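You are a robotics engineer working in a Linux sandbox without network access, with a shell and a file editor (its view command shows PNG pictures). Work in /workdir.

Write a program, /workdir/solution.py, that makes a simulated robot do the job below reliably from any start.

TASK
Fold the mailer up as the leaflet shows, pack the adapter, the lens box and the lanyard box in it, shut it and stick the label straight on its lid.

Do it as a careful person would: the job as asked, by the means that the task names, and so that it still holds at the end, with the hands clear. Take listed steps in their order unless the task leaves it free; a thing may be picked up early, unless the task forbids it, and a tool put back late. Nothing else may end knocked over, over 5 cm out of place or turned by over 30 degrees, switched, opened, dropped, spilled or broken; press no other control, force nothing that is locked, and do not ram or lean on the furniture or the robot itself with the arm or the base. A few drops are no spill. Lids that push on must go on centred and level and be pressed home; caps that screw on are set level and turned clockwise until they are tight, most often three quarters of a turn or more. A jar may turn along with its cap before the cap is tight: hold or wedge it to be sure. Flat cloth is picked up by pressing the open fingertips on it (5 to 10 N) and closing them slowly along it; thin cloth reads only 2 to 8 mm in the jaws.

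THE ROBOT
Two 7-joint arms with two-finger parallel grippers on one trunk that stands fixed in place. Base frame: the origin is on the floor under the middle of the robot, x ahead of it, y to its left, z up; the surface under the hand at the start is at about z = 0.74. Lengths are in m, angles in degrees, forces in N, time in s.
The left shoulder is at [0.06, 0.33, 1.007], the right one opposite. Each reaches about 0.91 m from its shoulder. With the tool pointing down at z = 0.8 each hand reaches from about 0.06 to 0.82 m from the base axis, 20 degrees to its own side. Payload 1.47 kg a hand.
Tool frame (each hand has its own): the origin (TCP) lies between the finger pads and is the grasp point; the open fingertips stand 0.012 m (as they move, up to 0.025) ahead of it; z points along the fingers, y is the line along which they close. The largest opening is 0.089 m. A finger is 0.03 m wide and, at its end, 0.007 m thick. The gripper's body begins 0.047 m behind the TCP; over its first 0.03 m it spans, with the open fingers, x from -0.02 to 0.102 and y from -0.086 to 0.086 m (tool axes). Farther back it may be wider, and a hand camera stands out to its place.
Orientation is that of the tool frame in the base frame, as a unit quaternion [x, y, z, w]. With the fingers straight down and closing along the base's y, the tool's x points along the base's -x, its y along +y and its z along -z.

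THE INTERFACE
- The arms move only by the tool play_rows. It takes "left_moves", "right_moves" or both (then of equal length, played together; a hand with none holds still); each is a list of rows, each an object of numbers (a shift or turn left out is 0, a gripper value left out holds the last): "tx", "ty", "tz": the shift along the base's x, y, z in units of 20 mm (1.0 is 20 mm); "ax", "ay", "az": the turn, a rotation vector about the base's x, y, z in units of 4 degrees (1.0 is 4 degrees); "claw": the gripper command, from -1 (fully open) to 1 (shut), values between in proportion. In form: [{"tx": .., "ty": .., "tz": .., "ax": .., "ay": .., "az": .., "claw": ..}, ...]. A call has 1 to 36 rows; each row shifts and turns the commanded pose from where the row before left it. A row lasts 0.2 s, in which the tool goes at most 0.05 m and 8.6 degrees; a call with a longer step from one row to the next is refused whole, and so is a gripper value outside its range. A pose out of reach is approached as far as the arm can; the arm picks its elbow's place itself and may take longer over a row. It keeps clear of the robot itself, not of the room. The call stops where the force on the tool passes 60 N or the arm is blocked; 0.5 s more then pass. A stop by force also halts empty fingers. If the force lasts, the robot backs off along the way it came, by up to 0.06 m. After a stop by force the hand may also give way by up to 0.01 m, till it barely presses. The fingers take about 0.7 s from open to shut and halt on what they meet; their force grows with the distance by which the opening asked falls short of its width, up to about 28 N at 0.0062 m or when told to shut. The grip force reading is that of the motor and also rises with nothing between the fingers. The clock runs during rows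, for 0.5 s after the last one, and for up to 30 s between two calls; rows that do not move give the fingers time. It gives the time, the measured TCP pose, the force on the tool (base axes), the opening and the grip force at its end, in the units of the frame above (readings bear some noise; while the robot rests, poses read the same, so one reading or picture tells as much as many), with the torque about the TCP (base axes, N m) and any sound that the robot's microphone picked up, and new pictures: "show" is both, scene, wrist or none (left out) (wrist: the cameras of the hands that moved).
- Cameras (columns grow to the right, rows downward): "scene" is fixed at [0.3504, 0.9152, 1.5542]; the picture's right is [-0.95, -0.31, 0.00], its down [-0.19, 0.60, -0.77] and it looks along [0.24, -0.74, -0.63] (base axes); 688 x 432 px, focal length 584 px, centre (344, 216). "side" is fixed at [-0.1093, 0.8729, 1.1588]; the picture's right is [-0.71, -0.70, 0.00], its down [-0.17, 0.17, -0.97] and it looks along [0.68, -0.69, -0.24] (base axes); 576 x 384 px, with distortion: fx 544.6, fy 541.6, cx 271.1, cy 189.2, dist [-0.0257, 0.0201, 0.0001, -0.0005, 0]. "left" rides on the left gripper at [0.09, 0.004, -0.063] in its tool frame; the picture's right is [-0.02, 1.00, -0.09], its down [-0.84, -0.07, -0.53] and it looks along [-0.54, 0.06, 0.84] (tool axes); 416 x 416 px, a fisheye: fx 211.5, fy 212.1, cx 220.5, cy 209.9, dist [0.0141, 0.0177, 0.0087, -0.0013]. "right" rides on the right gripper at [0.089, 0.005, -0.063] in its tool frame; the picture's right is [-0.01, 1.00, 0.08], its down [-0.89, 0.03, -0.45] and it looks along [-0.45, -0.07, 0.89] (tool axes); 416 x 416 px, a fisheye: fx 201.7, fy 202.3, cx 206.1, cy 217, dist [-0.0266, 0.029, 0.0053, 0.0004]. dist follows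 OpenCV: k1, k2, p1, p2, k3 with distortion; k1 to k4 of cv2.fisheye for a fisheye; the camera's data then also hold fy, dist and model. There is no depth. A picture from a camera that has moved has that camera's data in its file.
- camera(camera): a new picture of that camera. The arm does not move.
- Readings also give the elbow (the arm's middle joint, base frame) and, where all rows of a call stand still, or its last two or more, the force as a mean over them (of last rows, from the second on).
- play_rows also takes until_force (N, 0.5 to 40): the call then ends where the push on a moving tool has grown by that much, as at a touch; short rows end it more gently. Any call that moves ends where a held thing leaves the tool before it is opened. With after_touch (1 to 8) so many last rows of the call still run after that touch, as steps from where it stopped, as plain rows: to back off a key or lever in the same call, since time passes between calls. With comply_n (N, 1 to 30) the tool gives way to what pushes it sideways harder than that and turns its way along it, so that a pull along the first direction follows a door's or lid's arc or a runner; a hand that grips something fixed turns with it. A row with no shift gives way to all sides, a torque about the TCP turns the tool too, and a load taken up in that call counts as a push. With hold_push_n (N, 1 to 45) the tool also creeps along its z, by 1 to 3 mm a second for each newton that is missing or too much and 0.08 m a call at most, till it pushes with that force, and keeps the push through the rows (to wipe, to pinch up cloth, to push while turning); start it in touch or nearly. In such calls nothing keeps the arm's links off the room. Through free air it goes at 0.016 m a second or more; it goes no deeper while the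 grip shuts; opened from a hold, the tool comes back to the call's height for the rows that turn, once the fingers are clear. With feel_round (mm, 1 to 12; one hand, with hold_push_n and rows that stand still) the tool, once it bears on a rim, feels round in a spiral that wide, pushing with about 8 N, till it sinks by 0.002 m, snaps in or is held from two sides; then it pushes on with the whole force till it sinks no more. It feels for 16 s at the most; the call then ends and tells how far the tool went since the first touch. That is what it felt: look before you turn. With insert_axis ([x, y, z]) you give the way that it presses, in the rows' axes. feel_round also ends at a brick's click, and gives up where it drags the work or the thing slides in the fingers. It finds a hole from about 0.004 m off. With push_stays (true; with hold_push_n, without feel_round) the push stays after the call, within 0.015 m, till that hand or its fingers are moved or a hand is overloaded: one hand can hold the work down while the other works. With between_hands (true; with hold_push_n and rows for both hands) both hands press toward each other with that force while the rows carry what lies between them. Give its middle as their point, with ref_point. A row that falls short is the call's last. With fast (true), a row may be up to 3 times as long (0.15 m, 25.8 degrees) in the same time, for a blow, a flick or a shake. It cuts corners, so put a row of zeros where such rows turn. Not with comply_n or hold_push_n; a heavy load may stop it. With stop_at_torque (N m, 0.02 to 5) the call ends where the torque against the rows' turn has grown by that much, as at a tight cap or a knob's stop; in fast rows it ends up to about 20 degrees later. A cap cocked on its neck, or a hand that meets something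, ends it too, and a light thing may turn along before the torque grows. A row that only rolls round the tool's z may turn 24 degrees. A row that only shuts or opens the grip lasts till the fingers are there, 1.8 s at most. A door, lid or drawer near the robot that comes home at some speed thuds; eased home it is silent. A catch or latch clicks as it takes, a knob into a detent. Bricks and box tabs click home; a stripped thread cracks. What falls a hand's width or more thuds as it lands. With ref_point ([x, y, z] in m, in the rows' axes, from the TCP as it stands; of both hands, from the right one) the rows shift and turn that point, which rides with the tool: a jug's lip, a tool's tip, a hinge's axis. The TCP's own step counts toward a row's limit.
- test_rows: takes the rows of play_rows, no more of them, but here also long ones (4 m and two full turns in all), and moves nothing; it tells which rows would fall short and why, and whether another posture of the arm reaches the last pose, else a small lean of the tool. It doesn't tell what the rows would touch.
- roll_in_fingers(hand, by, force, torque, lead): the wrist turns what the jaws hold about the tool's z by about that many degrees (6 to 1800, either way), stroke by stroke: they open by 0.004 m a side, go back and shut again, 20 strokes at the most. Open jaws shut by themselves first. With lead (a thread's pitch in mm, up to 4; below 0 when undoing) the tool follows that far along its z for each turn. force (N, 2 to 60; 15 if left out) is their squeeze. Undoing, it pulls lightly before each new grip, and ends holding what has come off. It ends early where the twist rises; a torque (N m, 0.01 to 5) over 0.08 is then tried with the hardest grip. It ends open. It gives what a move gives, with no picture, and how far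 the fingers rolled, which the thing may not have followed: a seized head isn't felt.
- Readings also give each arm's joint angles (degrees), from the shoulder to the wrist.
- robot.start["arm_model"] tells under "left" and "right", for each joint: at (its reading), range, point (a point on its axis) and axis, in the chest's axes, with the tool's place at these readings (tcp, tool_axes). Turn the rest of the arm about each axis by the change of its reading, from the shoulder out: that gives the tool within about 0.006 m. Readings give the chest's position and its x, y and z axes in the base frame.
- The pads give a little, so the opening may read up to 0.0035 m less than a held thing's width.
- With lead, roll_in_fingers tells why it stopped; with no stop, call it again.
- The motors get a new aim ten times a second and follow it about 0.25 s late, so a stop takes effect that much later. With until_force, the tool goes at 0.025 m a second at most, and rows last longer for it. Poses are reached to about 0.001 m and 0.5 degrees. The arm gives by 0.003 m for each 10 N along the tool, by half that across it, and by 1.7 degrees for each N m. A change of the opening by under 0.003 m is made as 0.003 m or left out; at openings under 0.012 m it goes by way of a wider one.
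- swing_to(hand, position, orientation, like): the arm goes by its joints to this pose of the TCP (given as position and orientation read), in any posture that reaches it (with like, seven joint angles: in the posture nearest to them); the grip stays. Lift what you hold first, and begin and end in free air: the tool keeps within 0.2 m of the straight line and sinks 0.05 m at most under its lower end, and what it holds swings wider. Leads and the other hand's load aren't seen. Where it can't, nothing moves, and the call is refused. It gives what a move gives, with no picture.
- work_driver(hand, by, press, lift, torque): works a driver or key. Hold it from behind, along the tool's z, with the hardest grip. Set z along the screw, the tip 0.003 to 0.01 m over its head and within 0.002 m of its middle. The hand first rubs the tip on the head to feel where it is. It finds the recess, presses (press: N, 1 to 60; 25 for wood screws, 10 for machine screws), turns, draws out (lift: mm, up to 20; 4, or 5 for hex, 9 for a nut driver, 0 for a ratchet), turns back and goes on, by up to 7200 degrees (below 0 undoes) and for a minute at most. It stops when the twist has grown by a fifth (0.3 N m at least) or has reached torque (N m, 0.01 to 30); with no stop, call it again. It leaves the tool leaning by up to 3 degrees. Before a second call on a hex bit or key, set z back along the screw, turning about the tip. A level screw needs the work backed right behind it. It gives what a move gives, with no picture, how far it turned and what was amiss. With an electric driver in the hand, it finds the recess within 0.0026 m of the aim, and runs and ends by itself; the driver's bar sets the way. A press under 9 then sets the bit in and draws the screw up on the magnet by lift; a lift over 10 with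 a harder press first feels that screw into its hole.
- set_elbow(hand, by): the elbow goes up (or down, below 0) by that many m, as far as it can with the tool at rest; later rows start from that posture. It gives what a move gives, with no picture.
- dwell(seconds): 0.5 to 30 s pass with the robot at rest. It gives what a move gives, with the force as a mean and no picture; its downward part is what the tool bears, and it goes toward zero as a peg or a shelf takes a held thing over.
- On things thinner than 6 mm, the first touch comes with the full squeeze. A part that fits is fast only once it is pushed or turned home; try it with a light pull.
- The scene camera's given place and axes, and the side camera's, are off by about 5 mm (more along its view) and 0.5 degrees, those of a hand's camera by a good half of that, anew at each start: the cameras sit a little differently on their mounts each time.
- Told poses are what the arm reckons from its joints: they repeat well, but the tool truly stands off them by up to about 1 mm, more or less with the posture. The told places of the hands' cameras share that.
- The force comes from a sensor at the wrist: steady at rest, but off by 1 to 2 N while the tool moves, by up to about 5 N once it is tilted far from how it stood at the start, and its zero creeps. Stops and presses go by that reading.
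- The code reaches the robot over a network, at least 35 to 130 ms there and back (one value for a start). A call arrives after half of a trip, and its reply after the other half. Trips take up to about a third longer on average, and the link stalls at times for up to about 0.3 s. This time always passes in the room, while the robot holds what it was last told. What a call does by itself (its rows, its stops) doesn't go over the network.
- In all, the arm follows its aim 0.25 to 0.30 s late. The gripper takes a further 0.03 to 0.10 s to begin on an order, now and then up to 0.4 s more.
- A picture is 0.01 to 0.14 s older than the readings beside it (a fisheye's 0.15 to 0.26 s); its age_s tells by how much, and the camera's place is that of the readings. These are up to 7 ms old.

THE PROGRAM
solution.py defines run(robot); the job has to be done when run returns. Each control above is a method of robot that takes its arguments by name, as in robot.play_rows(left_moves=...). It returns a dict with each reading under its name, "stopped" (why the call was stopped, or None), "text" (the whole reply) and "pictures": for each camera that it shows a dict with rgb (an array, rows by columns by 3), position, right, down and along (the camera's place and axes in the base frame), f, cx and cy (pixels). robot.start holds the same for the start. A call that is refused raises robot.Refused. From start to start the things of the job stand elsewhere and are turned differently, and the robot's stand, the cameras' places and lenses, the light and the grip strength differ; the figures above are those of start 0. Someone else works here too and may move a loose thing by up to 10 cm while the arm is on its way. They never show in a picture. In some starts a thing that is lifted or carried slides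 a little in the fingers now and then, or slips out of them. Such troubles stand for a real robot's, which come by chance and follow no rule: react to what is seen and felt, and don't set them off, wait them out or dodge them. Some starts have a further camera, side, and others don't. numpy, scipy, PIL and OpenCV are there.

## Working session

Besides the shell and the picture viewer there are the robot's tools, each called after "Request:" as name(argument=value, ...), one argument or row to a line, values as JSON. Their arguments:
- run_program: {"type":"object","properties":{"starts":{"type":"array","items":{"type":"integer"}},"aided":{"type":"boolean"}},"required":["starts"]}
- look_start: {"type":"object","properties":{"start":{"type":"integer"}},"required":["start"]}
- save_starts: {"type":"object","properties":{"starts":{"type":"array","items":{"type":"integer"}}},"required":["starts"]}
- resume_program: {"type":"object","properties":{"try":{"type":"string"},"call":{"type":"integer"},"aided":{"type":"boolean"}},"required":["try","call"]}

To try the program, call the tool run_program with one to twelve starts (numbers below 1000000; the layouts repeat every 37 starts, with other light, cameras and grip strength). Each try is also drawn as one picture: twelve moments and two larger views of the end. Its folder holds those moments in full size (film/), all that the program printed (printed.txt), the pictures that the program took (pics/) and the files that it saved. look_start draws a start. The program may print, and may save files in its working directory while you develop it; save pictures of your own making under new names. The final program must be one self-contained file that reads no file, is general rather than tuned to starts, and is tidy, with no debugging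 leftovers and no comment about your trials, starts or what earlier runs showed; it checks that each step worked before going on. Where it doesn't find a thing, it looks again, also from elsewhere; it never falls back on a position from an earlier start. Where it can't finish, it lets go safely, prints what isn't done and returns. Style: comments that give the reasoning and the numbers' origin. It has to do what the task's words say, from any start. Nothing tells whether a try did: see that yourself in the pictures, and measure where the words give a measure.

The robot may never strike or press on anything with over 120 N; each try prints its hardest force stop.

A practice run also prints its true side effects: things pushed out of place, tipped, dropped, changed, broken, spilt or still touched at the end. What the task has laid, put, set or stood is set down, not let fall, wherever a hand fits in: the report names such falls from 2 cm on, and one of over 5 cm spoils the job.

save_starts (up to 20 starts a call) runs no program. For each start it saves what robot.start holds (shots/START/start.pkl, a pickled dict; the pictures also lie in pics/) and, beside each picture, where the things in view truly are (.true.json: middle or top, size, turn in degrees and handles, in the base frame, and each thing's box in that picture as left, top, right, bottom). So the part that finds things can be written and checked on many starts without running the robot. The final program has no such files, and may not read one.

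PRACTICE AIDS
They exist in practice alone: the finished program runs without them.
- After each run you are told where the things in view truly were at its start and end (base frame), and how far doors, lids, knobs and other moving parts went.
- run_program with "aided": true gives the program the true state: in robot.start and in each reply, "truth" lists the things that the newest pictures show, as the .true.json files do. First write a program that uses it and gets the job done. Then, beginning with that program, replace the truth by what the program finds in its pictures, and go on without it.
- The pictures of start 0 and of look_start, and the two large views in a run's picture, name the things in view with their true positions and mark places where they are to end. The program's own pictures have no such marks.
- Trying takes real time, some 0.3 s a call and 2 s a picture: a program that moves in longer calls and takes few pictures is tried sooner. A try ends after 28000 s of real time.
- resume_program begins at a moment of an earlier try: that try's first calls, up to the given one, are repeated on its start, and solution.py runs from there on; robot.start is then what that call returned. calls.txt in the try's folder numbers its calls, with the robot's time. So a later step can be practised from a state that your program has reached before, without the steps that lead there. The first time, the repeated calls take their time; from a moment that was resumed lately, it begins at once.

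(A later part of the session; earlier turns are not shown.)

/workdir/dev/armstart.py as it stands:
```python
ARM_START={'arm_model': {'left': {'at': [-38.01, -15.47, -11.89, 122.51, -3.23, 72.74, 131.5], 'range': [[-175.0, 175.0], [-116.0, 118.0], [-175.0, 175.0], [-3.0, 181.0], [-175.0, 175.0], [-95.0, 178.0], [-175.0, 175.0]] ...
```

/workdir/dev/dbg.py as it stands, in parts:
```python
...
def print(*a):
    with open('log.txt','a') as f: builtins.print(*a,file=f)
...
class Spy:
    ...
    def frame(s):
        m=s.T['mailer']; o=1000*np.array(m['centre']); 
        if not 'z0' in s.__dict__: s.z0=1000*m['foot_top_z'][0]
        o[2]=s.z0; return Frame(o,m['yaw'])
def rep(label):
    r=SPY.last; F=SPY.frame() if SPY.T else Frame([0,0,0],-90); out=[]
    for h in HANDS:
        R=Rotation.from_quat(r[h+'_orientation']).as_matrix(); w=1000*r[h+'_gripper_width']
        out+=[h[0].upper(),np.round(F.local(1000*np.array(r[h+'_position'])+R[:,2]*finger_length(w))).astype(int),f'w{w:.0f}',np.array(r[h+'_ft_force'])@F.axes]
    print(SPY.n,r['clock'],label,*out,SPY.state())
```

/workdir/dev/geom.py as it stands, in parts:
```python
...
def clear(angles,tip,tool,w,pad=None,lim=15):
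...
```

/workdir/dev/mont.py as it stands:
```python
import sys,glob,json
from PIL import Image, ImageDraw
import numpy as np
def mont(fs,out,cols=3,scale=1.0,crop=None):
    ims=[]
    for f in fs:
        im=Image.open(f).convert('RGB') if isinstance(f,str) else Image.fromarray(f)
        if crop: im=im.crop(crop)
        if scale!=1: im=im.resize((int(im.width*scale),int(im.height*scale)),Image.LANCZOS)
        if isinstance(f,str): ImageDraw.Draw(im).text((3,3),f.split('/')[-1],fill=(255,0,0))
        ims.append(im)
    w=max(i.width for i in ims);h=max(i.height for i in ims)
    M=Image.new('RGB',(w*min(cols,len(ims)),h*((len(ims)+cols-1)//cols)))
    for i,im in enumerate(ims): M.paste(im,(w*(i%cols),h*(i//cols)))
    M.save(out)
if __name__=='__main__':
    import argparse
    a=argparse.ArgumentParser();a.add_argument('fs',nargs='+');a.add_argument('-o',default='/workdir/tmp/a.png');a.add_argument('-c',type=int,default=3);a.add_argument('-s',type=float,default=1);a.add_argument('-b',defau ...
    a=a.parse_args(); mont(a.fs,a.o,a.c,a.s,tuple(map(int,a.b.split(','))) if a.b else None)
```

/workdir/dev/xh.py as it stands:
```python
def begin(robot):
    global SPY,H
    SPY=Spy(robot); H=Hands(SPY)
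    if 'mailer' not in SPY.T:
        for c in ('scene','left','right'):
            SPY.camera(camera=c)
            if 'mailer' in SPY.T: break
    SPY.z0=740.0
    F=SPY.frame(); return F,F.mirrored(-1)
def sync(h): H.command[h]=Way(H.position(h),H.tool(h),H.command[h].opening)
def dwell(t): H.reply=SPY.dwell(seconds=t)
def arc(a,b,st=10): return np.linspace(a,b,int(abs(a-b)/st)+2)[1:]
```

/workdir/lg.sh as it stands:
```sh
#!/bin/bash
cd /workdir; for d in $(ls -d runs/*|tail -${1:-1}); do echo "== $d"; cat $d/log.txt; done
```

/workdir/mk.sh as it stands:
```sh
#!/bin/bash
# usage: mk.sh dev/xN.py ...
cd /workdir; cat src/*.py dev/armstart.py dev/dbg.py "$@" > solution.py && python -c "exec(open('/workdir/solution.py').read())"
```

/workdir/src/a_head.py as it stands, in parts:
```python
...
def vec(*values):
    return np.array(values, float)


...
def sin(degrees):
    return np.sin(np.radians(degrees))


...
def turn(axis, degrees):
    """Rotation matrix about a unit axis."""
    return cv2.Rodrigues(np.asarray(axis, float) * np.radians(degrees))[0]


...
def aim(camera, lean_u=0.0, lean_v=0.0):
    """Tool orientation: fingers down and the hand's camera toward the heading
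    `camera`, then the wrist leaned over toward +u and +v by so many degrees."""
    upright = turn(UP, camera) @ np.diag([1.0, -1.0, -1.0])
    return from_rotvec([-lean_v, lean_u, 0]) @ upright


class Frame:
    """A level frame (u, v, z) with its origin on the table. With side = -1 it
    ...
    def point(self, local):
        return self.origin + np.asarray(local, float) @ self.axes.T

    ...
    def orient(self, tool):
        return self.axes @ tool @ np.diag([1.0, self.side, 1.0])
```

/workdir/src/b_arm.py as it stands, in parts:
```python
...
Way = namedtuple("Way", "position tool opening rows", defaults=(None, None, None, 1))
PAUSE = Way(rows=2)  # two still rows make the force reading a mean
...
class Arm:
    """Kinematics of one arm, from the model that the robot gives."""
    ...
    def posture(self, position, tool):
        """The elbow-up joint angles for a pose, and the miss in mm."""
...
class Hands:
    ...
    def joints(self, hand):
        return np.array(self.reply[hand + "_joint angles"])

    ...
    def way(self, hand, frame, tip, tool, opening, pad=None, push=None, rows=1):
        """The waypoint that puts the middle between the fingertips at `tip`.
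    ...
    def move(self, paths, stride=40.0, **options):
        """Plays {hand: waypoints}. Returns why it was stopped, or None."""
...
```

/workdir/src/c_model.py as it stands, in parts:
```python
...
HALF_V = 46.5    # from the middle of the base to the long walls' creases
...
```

View /workdir/tmp/a.png

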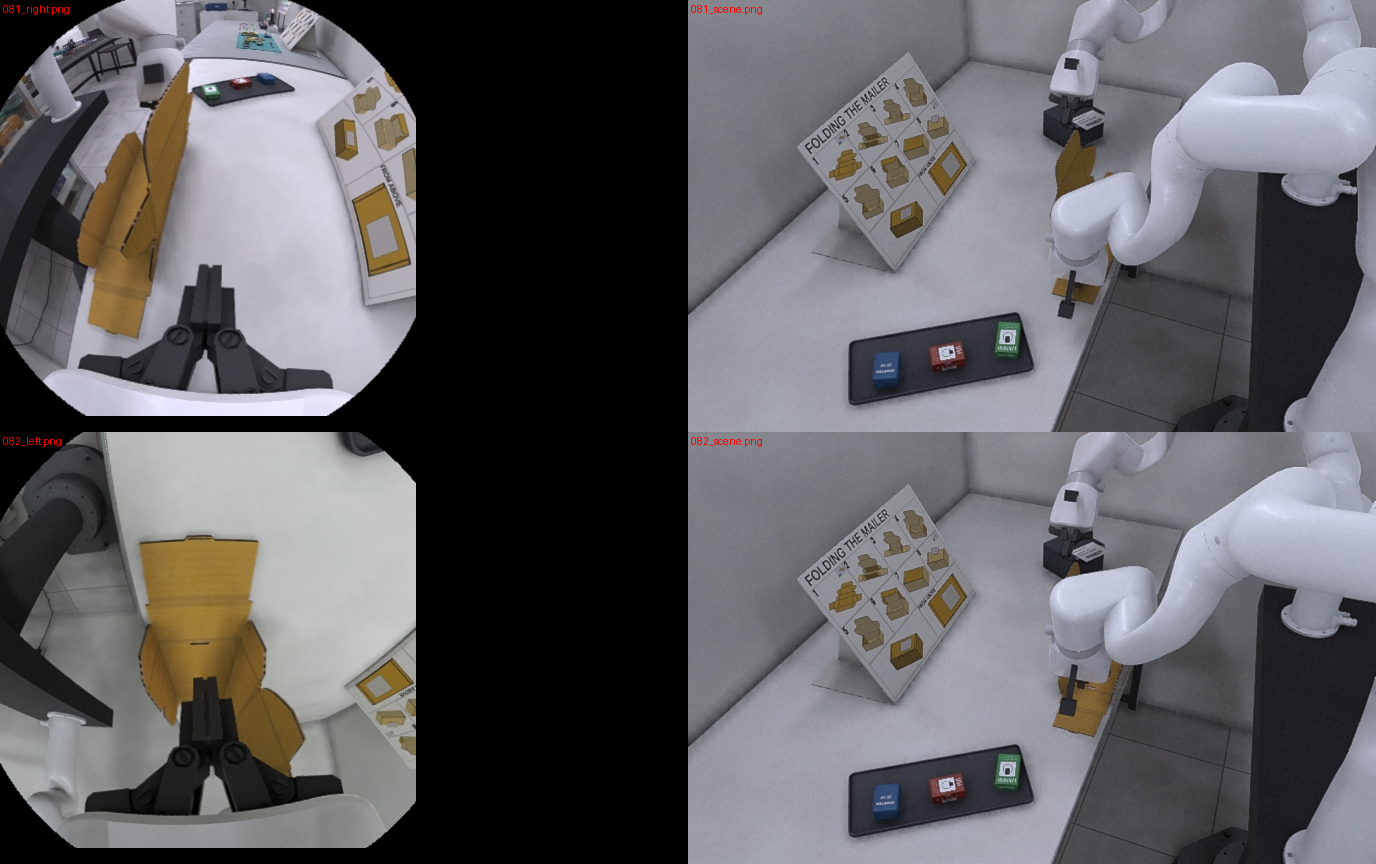

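```bash
cd /workdir && cat > tmp/t.py <<'EOF'
exec(open('/workdir/dev/geom.py').read()); exec(open('/workdir/dev/armstart.py').read())
A=Arm(ARM_START,'right')
for o,yaw in (((510,-30,740),-90),((450,100,740),-80),((540,-200,740),-100),((540,-200,740),-80),((450,100,740),-100)):
  F=Frame(o,yaw); print(o,yaw)
  for hd,lu,u in ((-90,0,70),(-90,20,120),(-90,40,190),(-130,40,190),(180,40,190),(180,0,70),(0,0,200),(0,20,45)):
    T=F.orient(aim(hd,lu,0)); j,e=A.posture(F.point((u,0,40)),T); print('  ',hd,lu,j.round(),round(e))
EOF
python tmp/t.py
```

```text
Traceback (most recent call last):
  File "/workdir/tmp/t.py", line 2, in <module>
    A=Arm(ARM_START,'right')
  File "<string>", line 25, in __init__
KeyError: 'chest position'
```

```bash
cd /workdir && echo "ARM_START['chest position']=[-0.0001, -0.0002, 1.0069]" >> dev/armstart.py && tail -c 300 dev/armstart.py && python tmp/t.py
```

```text
5], [-0.5762, 0.8173, -0.0004], [0.0004, -0.0002, -1.0]], 'slides': [False, False, False, False, False, False, False], 'tcp': [0.5652, -0.0961, -0.0229], 'tool_axes': [[-1.0, 0.0002, -0.0004], [0.0002, 1.0, -0.0002], [0.0004, -0.0002, -1.0]]}}}
ARM_START['chest position']=[-0.0001, -0.0002, 1.0069]
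(510, -30, 740) -90
   -90 0 [  25.   23.    3.  120.   -2.   37. -152.] 0
   -90 20 [ 28.  20. -11. 128.  43.  34. 161.] 0
   -90 40 [ -1.  22.   0. 128.  58.  49. 133.] 0
   -130 40 [  9.  22. -11. 127.  62.  52. 171.] 0
   180 40 [  -1.   22.    0.  128.   58.   49. -137.] 0
   180 0 [ 27.  23.   0. 120.   0.  37. -63.] 0
   0 0 [ 13.  17.   0. 130.   0.  33. 103.] 0
   0 20 [ 25.  23.   1. 124.  37.  30.  83.] 0
(450, 100, 740) -80
   -90 0 [  42.   28.    0.  112.    0.   40. -148.] 0
   -90 20 [ 49.  24. -17. 122.  47.  35. 165.] 0
   -90 40 [ 16.  23.   0. 126.  62.  46. 136.] 0
   -130 40 [ 27.  24. -11. 125.  66.  50. 174.] 0
   180 40 [  16.   23.    0.  126.   62.   46. -134.] 0
   180 0 [ 42.  28.   0. 112.   0.  40. -58.] 0
   0 0 [ 29.  20.   0. 125.   0.  35. 109.] 0
   0 20 [ 40.  27.   1. 117.  35.  30.  91.] 0
(540, -200, 740) -100
   -90 0 [  -4.   19.   11.  128.   -6.   34. -158.] 0
   -90 20 [ -1.  17.  -4. 131.  37.  36. 154.] 0
   -90 40 [-23.  23.   0. 124.  50.  55. 129.] 0
   -130 40 [-12.  24. -11. 124.  54.  58. 167.] 0
   180 40 [ -23.   23.    0.  124.   50.   55. -141.] 0
   180 0 [  7.  18.   0. 128.   0.  34. -73.] 0
   0 0 [ -9.  15.   0. 133.   0.  32.  91.] 0
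   0 20 [  5.  19.   0. 129.  38.  33.  73.] 0
(540, -200, 740) -80
   -90 0 [ 32.  24. -25. 122.  17.  37. 165.] 0
   -90 20 [ -6.  26.   0. 116.  27.  47. 145.] 0
   -90 40 [-20.  39.   0.  98.  36.  70. 129.] 0
   -130 40 [ -8.  40. -14.  97.  44.  75. 165.] 0
   180 40 [ -20.   39.    0.   98.   36.   70. -141.] 0
   180 0 [  7.  22.   0. 123.   0.  36. -93.] 0
   0 0 [ -7.  25.   0. 117.   0.  38.  73.] 0
   0 20 [  3.  24.   0. 120.  30.  43.  60.] 0
(450, 100, 740) -100
   -90 0 [  44.   26.    0.  116.    0.   38. -126.] 0
   -90 20 [  15.   17.   24.  137.   29.   14. -160.] 0
   -90 40 [ 25.  11.   0. 144.  92.  31. 131.] 0
   -130 40 [ 25.  11.   1. 144.  92.  31. 171.] 0
   180 40 [  25.   11.    0.  144.   92.   31. -139.] 0
   180 0 [ 44.  26.   0. 116.   0.  38. -36.] 0
   0 0 [ 33.  11.   0. 138.   0.  30. 133.] 0
   0 20 [ 43.  24.   1. 124.  36.  19. 111.] 0
```

```bash
cd /workdir && cat > tmp/t.py <<'EOF'
exec(open('/workdir/dev/geom.py').read())
for back in (80,88):
  A={'front':87,'back':back,'right back ear':88,'right front ear':88}
  for p,l,w,a,b in (((195,0,10),55,0,12,0),((180,0,42),55,0,30,0),((148,0,82),50,0,60,0),((100,0,102),40,10,90,0),((68,0,89),30,40,90,45),((52,0,64),20,46,90,90),((57,0,35),15,40,90,130),((72,0,28),8,24,90,155),((85,0,27),0,9.6,90,180)):
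    A.update({'right outer':a,'right top':b/2,'right inner':b/2})
    print(p,clear(A,p,aim(90,l,0),w,pad=(-1,0,0),lim=14))
EOF
python tmp/t.py
cat > dev/x4.py <<'EOF'
def pinch(g,L,t,w=0,lift=0,lv=-2,**k):
    Q=turn((0,1,0),t); return H.way(g,L,vec(110,0,0)+Q@vec(45-110,-HALF_V+25*sin(lv),25+lift),Q@aim(0,15,lv),w,**k)
def ears(h,F):
    T0=aim(180,40,0);T1=aim(180,35,-20);T2=aim(180,35,0)
    def W(u,v,T,z=24,**k): return H.way(h,F,(u,v,z),T,0,**k)
    H.move({h:[W(170,0,T0,110),W(130,-75,T2,80),W(124,-72,T2)]}); rep('at ear')
    H.move({h:[W(124,-35,T2),W(116,-20,T2),W(95,-14,T2),W(78,-16,T2),W(73,-22,T2),Way(rows=5)]},stride=15,show='wrist'); rep('front ear')
    H.move({h:[W(80,10,T2),W(110,15,T2,50),W(165,20,T0,50),W(160,72,T0,30),W(124,72,T0)]},stride=30,show='wrist'); rep('at ear')
    H.move({h:[W(124,35,T0),W(116,20,aim(180,38,-10)),W(95,14,T1),W(78,18,T1),W(72,28,T1),Way(rows=5)]},stride=15,show='wrist'); rep('back ear')
    H.move({h:[W(75,10,T1,40),W(85,0,T1,80),W(170,0,T0,100)]},stride=30,show='both'); rep('ears')
def side(h,F,g,L):
    def W(u,z,l,w,**k): return H.way(h,F,(u,0,z),aim(90,l,0),w,pad=(-1,0,0),**k)
    H.move({h:[W(245,100,50,0)]})
    H.move({g:[pinch(g,L,9,rows=4)],h:[W(240,14,55,0,rows=5),W(195,10,55,0,rows=3)]},show='both'); rep('under'); print(H.joints(h))
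    H.move({g:[pinch(g,L,0,rows=4),pinch(g,L,0,push=(0,0,-8),rows=2)],h:[W(190,20,55,0,rows=4),W(180,42,55,0,rows=3)]},show='wrist'); rep('30')
    for p in ((148,82,50,0),(100,102,40,10),(68,89,30,40),(52,64,20,46),(57,35,15,40),(72,28,8,24),(85,27,0,9.6)):
        H.move({h:[W(*p),PAUSE]},stride=14,show='both'); rep(p)
    H.move({h:[Way(opening=0),PAUSE]},show='both'); rep('shut')
    H.move({h:[Way(opening=25),PAUSE,W(80,80,10,25),W(150,120,30,25)]},show='both'); rep('off')
def run(robot):
    F,L=begin(robot); h='right'; g='left'
    H.move({g:[pinch(g,L,0,30,50),pinch(g,L,0,30,0,rows=3),pinch(g,L,0,0),PAUSE,pinch(g,L,0,push=(0,0,-5))],h:[H.way(h,F,(190,100,130),aim(180,45),0)]},show='wrist'); rep('pinched')
    F=SPY.frame()
    ears(h,F)
    side(h,SPY.frame(),g,L)
    H.move({h:[H.way(h,F,(150,0,120),aim(180,20),0)]},show='both'); rep('look')
EOF
./mk.sh dev/xh.py dev/x4.py
```

```text
(195, 0, 10) finger-/right inner 0, finger+/right inner 3, link+/table 5, finger+/table 5, body/table 6, finger-/table 10
(180, 0, 42) finger-/right inner 0, finger+/right inner 5
(148, 0, 82) finger-/right inner 0, finger+/right inner 6
(100, 0, 102) finger-/right inner 0, finger+/right inner 13
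(68, 0, 89) finger-/right inner 0, finger+/right top 11, finger+/right inner 11, finger+/right outer 12
(52, 0, 64) finger-/right inner 0, finger+/right outer 1, finger+/right back ear 2, finger+/right front ear 3, finger+/right top 5, finger+/right inner 11, cam/right wing 12
(57, 0, 35) finger-/right inner 0, finger+/right outer 1, finger+/right front ear 3, finger+/right back ear 3, cam/right wing 5, finger+/right top 11, cam/lid 14
(72, 0, 28) finger-/right inner 0, finger+/right outer 1, finger+/right front ear 3, finger+/right back ear 3, cam/right wing 4, finger+/right top 7, finger-/right top 10, link+/right outer 11, link+/right top 12, cam/lid 12, finger+/right inner 13, link-/right inner 13, link-/right top 14
(85, 0, 27) finger+/right outer 0, finger-/right inner 0, finger+/right top 1, finger-/right top 2, finger+/right back ear 2, finger+/right front ear 2, cam/right wing 2, finger-/right front ear 5, finger-/right back ear 5, finger+/right inner 7, finger-/right outer 7, cam/lid 8, link+/right top 8, link-/right top 8, link+/right outer 9, link-/right inner 9, link+/right inner 13, link-/right outer 13, cam/tuck 13
(195, 0, 10) finger-/right inner 0, finger+/right inner 3, link+/table 5, finger+/table 5, body/table 6, finger-/table 10
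(180, 0, 42) finger-/right inner 0, finger+/right inner 5
(148, 0, 82) finger-/right inner 0, finger+/right inner 6
(100, 0, 102) finger-/right inner 0, finger+/right inner 13
(68, 0, 89) finger-/right inner 0, finger+/right top 11, finger+/right inner 11, finger+/right outer 12
(52, 0, 64) finger-/right inner 0, finger+/right outer 1, finger+/right front ear 3, finger+/right back ear 3, finger+/right top 5, finger+/right inner 11
(57, 0, 35) finger-/right inner 0, finger+/right outer 1, finger+/right front ear 3, finger+/right back ear 3, finger+/right top 11
(72, 0, 28) finger-/right inner 0, finger+/right outer 1, finger+/right front ear 3, finger+/right back ear 3, finger+/right top 7, finger-/right top 10, link+/right outer 11, link+/right top 12, finger+/right inner 13, cam/right wing 13, link-/right inner 13, link-/right top 14
(85, 0, 27) finger+/right outer 0, finger-/right inner 0, finger+/right top 1, finger-/right top 2, finger+/right front ear 2, finger+/right back ear 2, finger-/right back ear 5, finger-/right front ear 5, finger+/right inner 7, finger-/right outer 7, link+/right top 8, link-/right top 8, cam/lid 9, link+/right outer 9, link-/right inner 9, cam/right wing 11, link+/right inner 13, link-/right outer 13, cam/tuck 13, wrist/tuck 13
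```

Request:
resume_program(
  try="017_start0",
  call=61,
  aided=true,
)

```text
start 0: the program ran to its end; ended at 215 s after 19 calls; force stops 0; side effects: wo box front is still touched; picture: runs/018_start0/film.png
truly, at the start (base frame, m): mailer middle [0.585, -0.047, 0.741], turned -89.0 degrees; adapter middle [0.747, 0.438, 0.756], turned 23.0 degrees; mailer inside top [0.589, -0.047, 0.743], turned -89.0 degrees; lens box middle [0.664, 0.383, 0.754], turned 123.0 degrees; lanyard box middle [0.58, 0.317, 0.752], turned 15.0 degrees; label middle [0.601, -0.356, 0.815], turned -122.0 degrees; mailer front wall middle [0.509, -0.048, 0.741], turned to 0.0 degrees (shut 90.0, open 0.0); mailer right outer wall middle [0.586, -0.169, 0.741], turned to -0.0 degrees (shut 90.0, open 0.0); mailer right front ear middle [0.512, -0.158, 0.741], turned to -0.0 degrees (shut 90.0, open 0.0); mailer back wall middle [0.66, -0.045, 0.741], turned to -0.0 degrees (shut 90.0, open 0.0); mailer right wall top middle [0.587, -0.201, 0.741], turned to -0.0 degrees (shut 90.0, open 0.0); mailer right back ear middle [0.66, -0.155, 0.741], turned to 0.0 degrees (shut 90.0, open 0.0); mailer right inner wall middle [0.587, -0.233, 0.741], turned to -0.0 degrees (shut 90.0, open 0.0); mailer left front ear middle [0.509, 0.062, 0.741], turned to -0.0 degrees (shut 90.0, open 0.0); mailer left outer wall middle [0.583, 0.076, 0.741], turned to -0.0 degrees (shut 90.0, open 0.0); mailer lid middle [0.734, -0.044, 0.741], turned to -0.0 degrees (shut 90.0, open 0.0)
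truly, at the end (base frame, m): mailer middle [0.486, -0.03, 0.741], turned -92.0 degrees; adapter middle [0.747, 0.438, 0.756], turned 23.0 degrees; mailer inside top [0.49, -0.03, 0.743], turned -92.0 degrees; lens box middle [0.664, 0.383, 0.754], turned 123.0 degrees; lanyard box middle [0.58, 0.317, 0.752], turned 15.0 degrees; label middle [0.601, -0.356, 0.815], turned -122.0 degrees; mailer front wall middle [0.439, -0.028, 0.77], turned to 87.9 degrees (shut 90.0, open 0.0); mailer left front ear middle [0.442, 0.081, 0.769], turned to -0.6 degrees (shut 90.0, open 0.0); mailer right wall top middle [0.483, -0.16, 0.789], turned to 51.8 degrees (shut 90.0, open 0.0); mailer left outer wall middle [0.49, 0.093, 0.742], turned to 0.8 degrees (shut 90.0, open 0.0); mailer right inner wall middle [0.483, -0.133, 0.801], turned to 59.5 degrees (shut 90.0, open 0.0); mailer right lid wing middle [0.563, -0.135, 0.838], turned to 11.8 degrees (shut 90.0, open 0.0); mailer back wall middle [0.545, -0.032, 0.768], turned to 66.3 degrees (shut 90.0, open 0.0); mailer left back ear middle [0.547, 0.078, 0.766], turned to 0.2 degrees (shut 90.0, open 0.0); mailer left wall top middle [0.491, 0.125, 0.742], turned to 1.3 degrees (shut 90.0, open 0.0); mailer right outer wall middle [0.483, -0.142, 0.764], turned to 49.7 degrees (shut 90.0, open 0.0)
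truly, parts that move: mailer front wall turns from 90 (shut) to 0 (open) degrees: 0 at the start, 0 to 88 on the way, 87.9 at the end; mailer right outer wall turns from 90 (shut) to 0 (open) degrees: -0 at the start, -0 to 90.4 on the way, 49.7 at the end; mailer right front ear turns from 90 (shut) to 0 (open) degrees: -0 at the start, -0.7 to 147 on the way, 89.4 at the end; mailer back wall turns from 90 (shut) to 0 (open) degrees: -0 at the start, -0.1 to 81.6 on the way, 66.3 at the end; mailer right wall top turns from 90 (shut) to 0 (open) degrees: -0 at the start, -0.1 to 96.1 on the way, 51.8 at the end; mailer right back ear turns from 90 (shut) to 0 (open) degrees: 0 at the start, -0.1 to 136.3 on the way, 89.4 at the end; mailer right inner wall turns from 90 (shut) to 0 (open) degrees: -0 at the start, -0 to 109.1 on the way, 59.5 at the end; mailer left front ear turns from 90 (shut) to 0 (open) degrees: -0 at the start, -0.7 to -0 on the way, -0.6 at the end
```

```bash
cd /workdir && ./lg.sh
```

```text
== runs/018_start0
1 173.4 pinched L [-43 -48  24] w3 [0.7 0.3 3. ] R [192 100 129] w0 [ 0.3 -0.2  0. ] M[0.487, -0.03, 0.741] y-92.0 t0 B=74 F=88 LLW=-1 lid=6 RLW=1
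2 175.6 at ear L [-43 -48  24] w3 [-0.6 -0.9  5.4] R [124 -72  23] w0 [ 0.2 -0.5  0.3] M[0.487, -0.03, 0.741] y-92.0 t0 B=73 F=88
3 179.2 front ear L [-44 -48  24] w3 [-0.6 -0.6  4.9] R [ 74 -22  24] w0 [ 0.5  0.5 -0.4] M[0.487, -0.03, 0.741] y-92.0 t0 B=73 F=88 RFE=147 RLW=1
4 181.8 at ear L [-43 -47  24] w3 [-1.8 -1.   5.9] R [131  70  24] w0 [4.  0.3 1.8] M[0.488, -0.027, 0.741] y-91.0 t0 B=73 F=88 RBE=2 RFE=78 RLW=1
5 185.4 back ear L [-44 -48  24] w3 [-2.8 -1.3  7.8] R [74 26 24] w0 [ 0.5 -1.   0.5] M[0.488, -0.029, 0.741] y-91.0 t0 B=68 F=88 RBE=136 RFE=78 RLW=11
6 187.2 ears L [-43 -48  24] w3 [ 0.1 -0.4  4.3] R [170   0 100] w0 [-0.   0.1  0.1] M[0.487, -0.03, 0.741] y-92.0 t0 B=68 F=88 RBE=72 RLW=11
8 192.4 under L [-46 -48  36] w3 [ 0.3 -1.   4.5] R [198  -1   9] w0 [ 0.3 -0.6  0. ] M[0.488, -0.028, 0.76] y-92.0 t8 B=68 F=88 LOW=3 LWT=5 RFE=78
[-10.2  27.3  -1.4 129.1  66.5  62.5 -63.7]
9 194.4 30 L [-44 -48  24] w3 [-0.3 -1.   7.3] R [180  -4  42] w0 [ 0.5 -0.5 -1. ] M[0.488, -0.03, 0.741] y-91.0 t0 B=68 F=88 RBE=72 RFE=78 RIW=7 ROW=27 RWT=8
10 196.2 (148, 82, 50, 0) L [-44 -47  23] w3 [-0.1 -0.9  7.1] R [149  -3  82] w0 [ 0.3 -0.5 -0.7] M[0.488, -0.03, 0.741] y-91.0 t0 B=68 F=88 RBE=72 RFE=85 RIW=6 RLW=11 ROW=55 RWT=7
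11 198.5 (100, 102, 40, 10) L [-44 -47  23] w3 [ 0.  -0.7  7.2] R [105  -3  99] w10 [ 0.6 -0.5 -0.3] M[0.488, -0.03, 0.741] y-91.0 t0 B=67 F=88 RBE=86 RFE=89 RIW=6 RLW=11 ROW=84 RWT=6
12 200.1 (68, 89, 30, 40) L [-43 -48  23] w3 [-1.  -0.7  6.8] R [88 -1 80] w40 [ 0.8 -0.5  2.1] M[0.488, -0.029, 0.741] y-92.0 t0 B=67 F=88 RBE=90 RFE=90 RIW=14 RLW=11 ROW=90 RWT=29
13 201.7 (52, 64, 20, 46) L [-44 -47  23] w3 [-0.9 -0.4  6.7] R [75 -2 57] w46 [ 0.4 -0.4  1.6] M[0.488, -0.029, 0.741] y-91.0 t0 B=67 F=88 RBE=90 RFE=90 RIW=11 RLW=11 ROW=90 RWT=74
14 203.2 (57, 35, 15, 40) L [-43 -48  23] w3 [-1.3 -0.8  6.9] R [78  4 36] w40 [1.1 1.2 9.1] M[0.488, -0.029, 0.741] y-92.0 t0 B=67 F=88 RBE=89 RFE=89 RIW=27 RLW=11 ROW=89 RWT=96
15 204.4 (72, 28, 8, 24) L [-44 -47  23] w3 [-0.6 -0.9  6.7] R [86  4 32] w25 [1.8 2.2 7.9] M[0.487, -0.029, 0.741] y-91.0 t0 B=67 F=88 RBE=89 RFE=89 RIW=58 RLW=15 ROW=89 RWT=96
16 206.2 (85, 27, 0, 9.6) L [-43 -48  23] w3 [ 0.6 -0.5  4.7] R [89  5 35] w14 [-0.4  2.3 12.3] M[0.488, -0.029, 0.741] y-91.0 t0 B=66 F=88 LOW=2 RBE=89 RFE=89 RIW=99 RLW=14 ROW=89 RWT=74
17 208.3 shut L [-44 -47  23] w3 [1.3 1.2 3.1] R [90  5 35] w10 [ 0.6  0.2 13.7] M[0.487, -0.029, 0.741] y-91.0 t0 B=66 F=88 RBE=89 RFE=89 RIW=109 RLW=12 ROW=90 RWT=71
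18 211.5 off L [-43 -48  23] w3 [ 1.  -0.1  5.8] R [162   2 114] w25 [ 0.1 -0.5  0.2] M[0.486, -0.03, 0.741] y-92.0 t0 B=66 F=88 LWT=1 RIW=60 RLW=12 ROW=50 RWT=52
19 214.8 look L [-43 -48  23] w3 [ 1.  -0.4  6. ] R [150   1 120] w0 [ 0.1 -0.4 -0.1] M[0.486, -0.03, 0.741] y-92.0 t0 B=66 F=88 LWT=1 RIW=60 RLW=12 ROW=50 RWT=52
```

```bash
cd /workdir && ls runs/018_start0/pics/*.png | tail -22 | tr '\n' ' '; python dev/mont.py $(ls runs/018_start0/pics/*right.png | tail -7 | sed -n '1p;2p;4p;5p;6p;7p') -c 3
```

```text
runs/018_start0/pics/096_left.png runs/018_start0/pics/096_right.png runs/018_start0/pics/097_right.png runs/018_start0/pics/097_scene.png runs/018_start0/pics/098_right.png runs/018_start0/pics/098_scene.png runs/018_start0/pics/099_right.png runs/018_start0/pics/099_scene.png runs/018_start0/pics/100_right.png runs/018_start0/pics/100_scene.png runs/018_start0/pics/101_right.png runs/018_start0/pics/101_scene.png runs/018_start0/pics/102_right.png runs/018_start0/pics/102_scene.png runs/018_start0/pics/103_right.png runs/018_start0/pics/103_scene.png runs/018_start0/pics/104_right.png runs/018_start0/pics/104_scene.png runs/018_start0/pics/105_right.png runs/018_start0/pics/105_scene.png runs/018_start0/pics/106_right.png runs/018_start0/pics/106_scene.png 
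```

View /workdir/tmp/a.png

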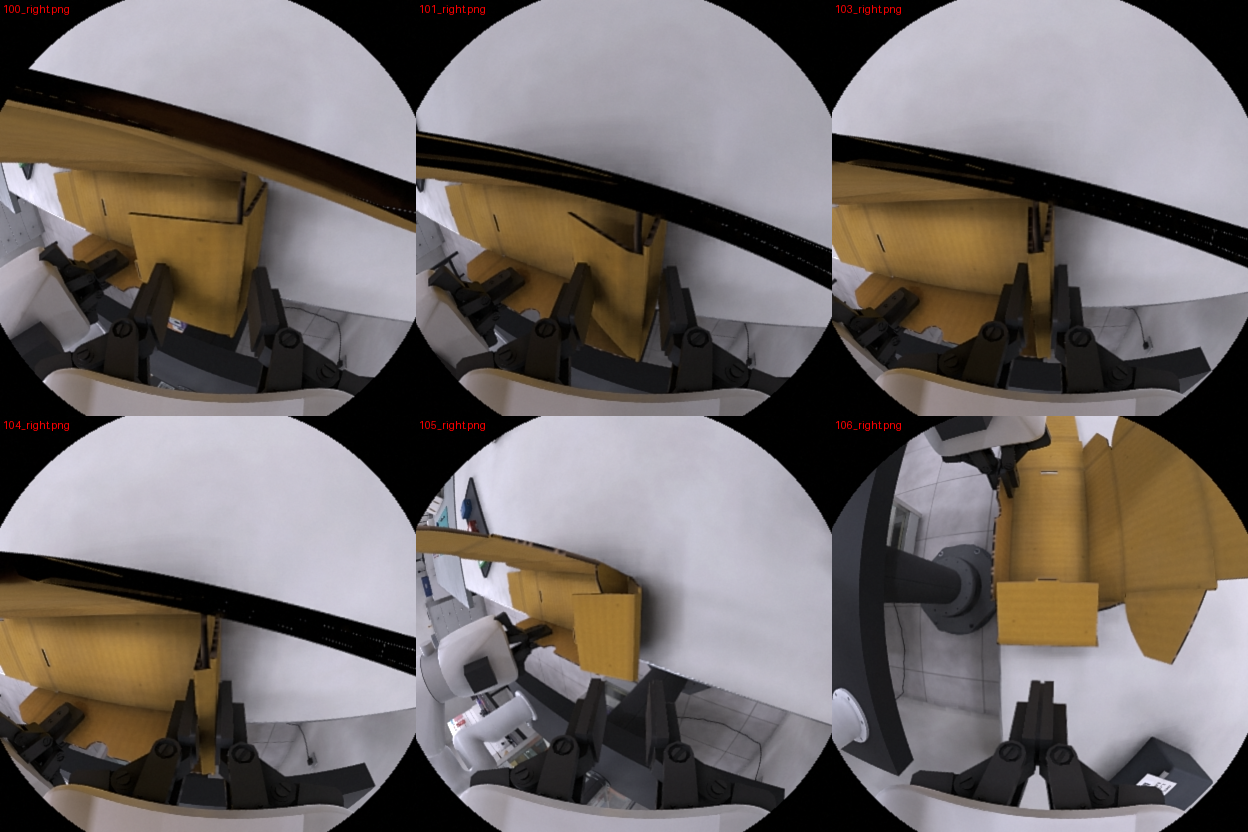

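```bash
cd /workdir && tail -1 runs/018_start0/calls.txt && sed -n 1,2p dev/x4.py >> dev/xh.py && cat > dev/x5.py <<'EOF'
def run(robot):
    F,L=begin(robot); h='right'; g='left'
    def W(u,z,l,w,**k): return H.way(h,F,(u,0,z),aim(-90,l,0),w,pad=(-1,0,0),**k)
    H.move({h:[W(95,100,0,55,rows=5),W(90,75,0,55)]},show='wrist'); rep('over'); print(H.joints(h))
    for p in ((70,55,0,55),(57,35,0,40),(72,24,-5,26),(82,20,-8,17),(86,20,-8,13)):
        H.move({h:[W(*p),PAUSE]},stride=10,show='wrist'); rep(p)
    H.move({h:[W(85,20,0,13,rows=3),Way(opening=0),PAUSE]},show='wrist'); rep('shut')
    H.move({h:[Way(H.command[h].position-[0,0,14],rows=4),PAUSE]},show='wrist'); rep('down')
    H.move({h:[Way(opening=25),PAUSE,W(80,80,0,25),W(100,120,0,25)]},show='wrist'); rep('off')
EOF
./mk.sh dev/xh.py dev/x5.py
```

```text
80 214.8 s play_rows
```

Request:
resume_program(
  try="018_start0",
  call=80,
  aided=true,
)

```text
start 0: the program ran to its end; ended at 234 s after 9 calls; force stops 0; side effects: wo box front is still touched; picture: runs/019_start0/film.png
truly, at the start (base frame, m): mailer middle [0.585, -0.047, 0.741], turned -89.0 degrees; adapter middle [0.747, 0.438, 0.756], turned 23.0 degrees; mailer inside top [0.589, -0.047, 0.743], turned -89.0 degrees; lens box middle [0.664, 0.383, 0.754], turned 123.0 degrees; lanyard box middle [0.58, 0.317, 0.752], turned 15.0 degrees; label middle [0.601, -0.356, 0.815], turned -122.0 degrees; mailer front wall middle [0.509, -0.048, 0.741], turned to 0.0 degrees (shut 90.0, open 0.0); mailer right outer wall middle [0.586, -0.169, 0.741], turned to -0.0 degrees (shut 90.0, open 0.0); mailer right front ear middle [0.512, -0.158, 0.741], turned to -0.0 degrees (shut 90.0, open 0.0); mailer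 back wall middle [0.66, -0.045, 0.741], turned to -0.0 degrees (shut 90.0, open 0.0); mailer right wall top middle [0.587, -0.201, 0.741], turned to -0.0 degrees (shut 90.0, open 0.0); mailer right back ear middle [0.66, -0.155, 0.741], turned to 0.0 degrees (shut 90.0, open 0.0); mailer right inner wall middle [0.587, -0.233, 0.741], turned to -0.0 degrees (shut 90.0, open 0.0); mailer left front ear middle [0.509, 0.062, 0.741], turned to -0.0 degrees (shut 90.0, open 0.0); mailer left outer wall middle [0.583, 0.076, 0.741], turned to -0.0 degrees (shut 90.0, open 0.0); mailer lid middle [0.734, -0.044, 0.741], turned to -0.0 degrees (shut 90.0, open 0.0)
truly, at the end (base frame, m): mailer middle [0.487, -0.027, 0.741], turned -91.0 degrees; adapter middle [0.747, 0.438, 0.756], turned 23.0 degrees; mailer inside top [0.491, -0.027, 0.743], turned -91.0 degrees; lens box middle [0.664, 0.383, 0.754], turned 123.0 degrees; lanyard box middle [0.58, 0.317, 0.752], turned 15.0 degrees; label middle [0.601, -0.356, 0.815], turned -122.0 degrees; mailer front wall middle [0.44, -0.026, 0.77], turned to 87.9 degrees (shut 90.0, open 0.0); mailer left front ear middle [0.442, 0.084, 0.769], turned to -0.6 degrees (shut 90.0, open 0.0); mailer right wall top middle [0.485, -0.117, 0.8], turned to 79.8 degrees (shut 90.0, open 0.0); mailer right lid wing middle [0.565, -0.131, 0.838], turned to 11.8 degrees (shut 90.0, open 0.0); mailer left outer wall middle [0.49, 0.095, 0.742], turned to 0.9 degrees (shut 90.0, open 0.0); mailer right inner wall middle [0.485, -0.113, 0.772], turned to 99.4 degrees (shut 90.0, open 0.0); mailer right outer wall middle [0.485, -0.121, 0.77], turned to 89.6 degrees (shut 90.0, open 0.0); mailer back wall middle [0.545, -0.028, 0.768],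 turned to 66.2 degrees (shut 90.0, open 0.0); mailer right back ear middle [0.524, -0.118, 0.774], turned to 89.2 degrees (shut 90.0, open 0.0); mailer right front ear middle [0.457, -0.116, 0.769], turned to 89.4 degrees (shut 90.0, open 0.0)
truly, parts that move: mailer front wall turns from 90 (shut) to 0 (open) degrees: 0 at the start, 0 to 88 on the way, 87.9 at the end; mailer right outer wall turns from 90 (shut) to 0 (open) degrees: -0 at the start, -0 to 90.4 on the way, 89.6 at the end; mailer right front ear turns from 90 (shut) to 0 (open) degrees: -0 at the start, -0.7 to 147 on the way, 89.4 at the end; mailer back wall turns from 90 (shut) to 0 (open) degrees: -0 at the start, -0 to 73.6 on the way, 66.2 at the end; mailer right wall top turns from 90 (shut) to 0 (open) degrees: -0 at the start, -0.1 to 96.1 on the way, 79.8 at the end; mailer right back ear turns from 90 (shut) to 0 (open) degrees: 0 at the start, -0.1 to 136.3 on the way, 89.2 at the end; mailer right inner wall turns from 90 (shut) to 0 (open) degrees: -0 at the start, -0 to 109.1 on the way, 99.4 at the end; mailer left front ear turns from 90 (shut) to 0 (open) degrees: -0 at the start, -0.6 to -0 on the way, -0.6 at the end
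```

```bash
cd /workdir && ./lg.sh; python dev/mont.py $(ls runs/019_start0/pics/*right.png | tail -6) -c 3
```

```text
== runs/019_start0
1 217.9 over L [-43 -47  23] w3 [ 0.9 -0.3  6.2] R [118  -1  74] w56 [-0.2 -0.4 -0.2] M[0.486, -0.03, 0.741] y-92.0 t0 B=66 F=88 RBE=72 RFE=84 RIW=60 RLW=12 ROW=50 RWT=52
[  17.3    9.2    6.   129.3   -1.2   41.7 -154.1]
2 219.5 (70, 55, 0, 55) L [-43 -47  23] w3 [ 0.5 -0.2  5.5] R [95  0 58] w56 [-1.2 -2.6  6.3] M[0.486, -0.03, 0.741] y-92.0 t0 B=65 F=88 RBE=95 RFE=86 RIW=72 RLW=12 ROW=64 RWT=47
  [3] STOP stopped in row 4 (right hand): the held thing left the tool; the commanded pose is now the measured one
3 221.5 (57, 35, 0, 40) L [-44 -47  22] w3 [ 0.3 -0.3  1.4] R [80 -3 35] w39 [ 0.1 -0.4  0.1] M[0.487, -0.027, 0.741] y-91.0 t0 B=66 F=88 RBE=87 RFE=89 RIW=72 RLW=12 ROW=85 RWT=64
4 222.9 (72, 24, -5, 26) L [-44 -47  22] w3 [ 0.9 -0.4  0.6] R [88 -2 26] w26 [-1.3 -0.6  0. ] M[0.487, -0.027, 0.741] y-91.0 t0 B=66 F=88 RBE=89 RFE=89 RIW=87 RLW=12 ROW=88 RWT=75
5 224.1 (82, 20, -8, 17) L [-44 -47  23] w3 [2.2 0.2 0.3] R [91 -1 24] w17 [-2.6 -2.3  5.1] M[0.487, -0.028, 0.741] y-91.0 t0 B=66 F=88 RBE=89 RFE=89 RIW=103 RLW=12 ROW=90 RWT=71
  [6] STOP stopped in row 3 (right hand): the held thing left the tool; the commanded pose is now the measured one
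6 226.9 (86, 20, -8, 13) L [-43 -48  23] w3 [ 2.3 -0.3  1. ] R [93 -1 21] w14 [-2.7 -0.5  0. ] M[0.487, -0.028, 0.742] y-92.0 t0 B=66 F=88 RBE=89 RFE=89 RIW=102 RLW=12 ROW=90 RWT=78
7 229.3 shut L [-43 -48  23] w3 [4.7 0.6 0.2] R [90 -1 20] w10 [-5.5 -1.2  0.1] M[0.487, -0.03, 0.742] y-92.0 t0 B=66 F=88 RBE=89 RFE=89 RIW=102 RLW=12 ROW=90 RWT=79
8 231.1 down L [-43 -48  22] w3 [ 4.2  1.5 -1.3] R [91  0 19] w10 [  0.2 -10.3  26.8] M[0.487, -0.028, 0.741] y-92.0 t0 B=66 F=88 RBE=89 RFE=89 RIW=101 RLW=12 ROW=90 RWT=80
9 234.3 off L [-43 -47  22] w3 [-0.3 -0.3  0.6] R [117  -3 121] w25 [-0.2 -0.5 -0.1] M[0.487, -0.027, 0.741] y-91.0 t0 B=66 F=88 RBE=89 RFE=89 RIW=99 RLW=12 ROW=90 RWT=80
```

View /workdir/tmp/a.png

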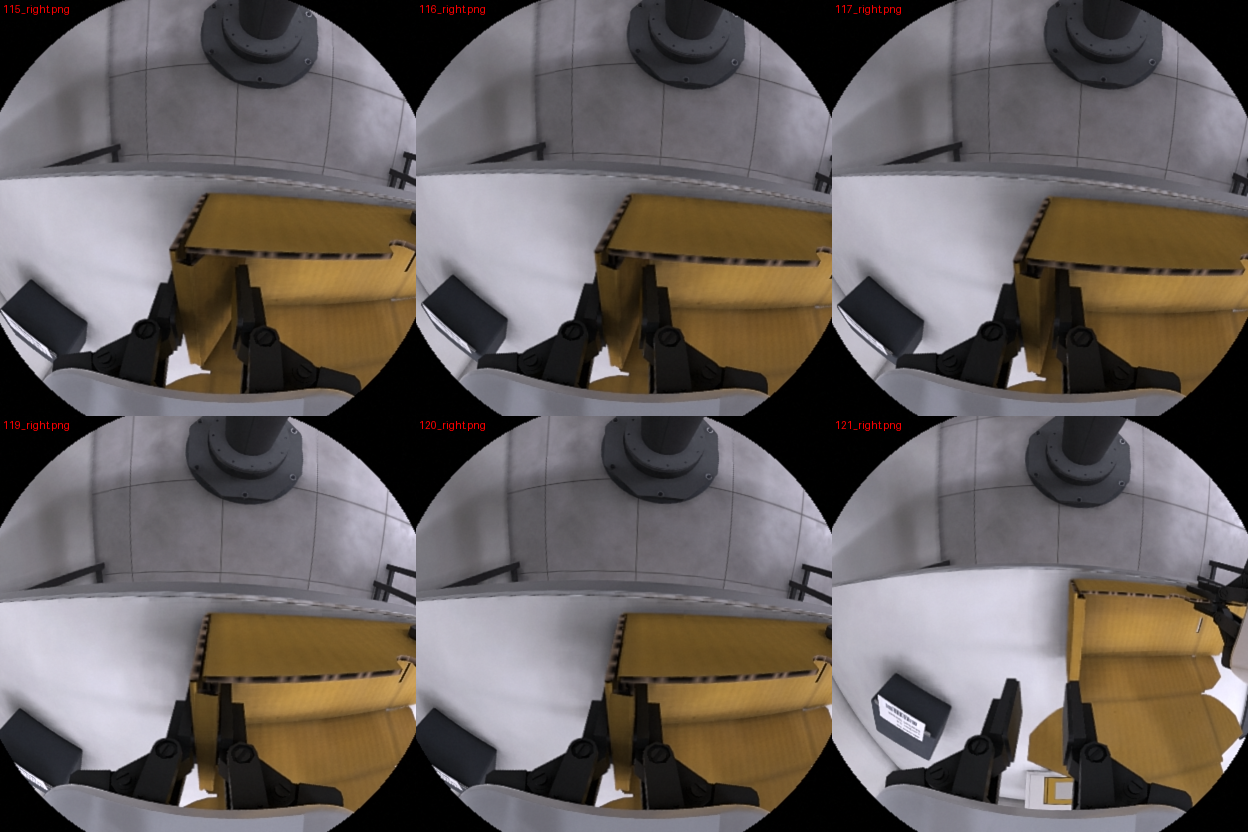

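```bash
cd /workdir; tail -3 runs/019_start0/calls.txt; ls runs
```

```text
87 229.3 s play_rows
88 231.1 s play_rows
89 234.3 s play_rows
003_start0
004_start0
005_start0
006_start0
007_start0
008_start0
009_start0
010_start0
011_start0
013_start0
014_start0
015_start0
016_start0
017_start0
018_start0
019_start0
```

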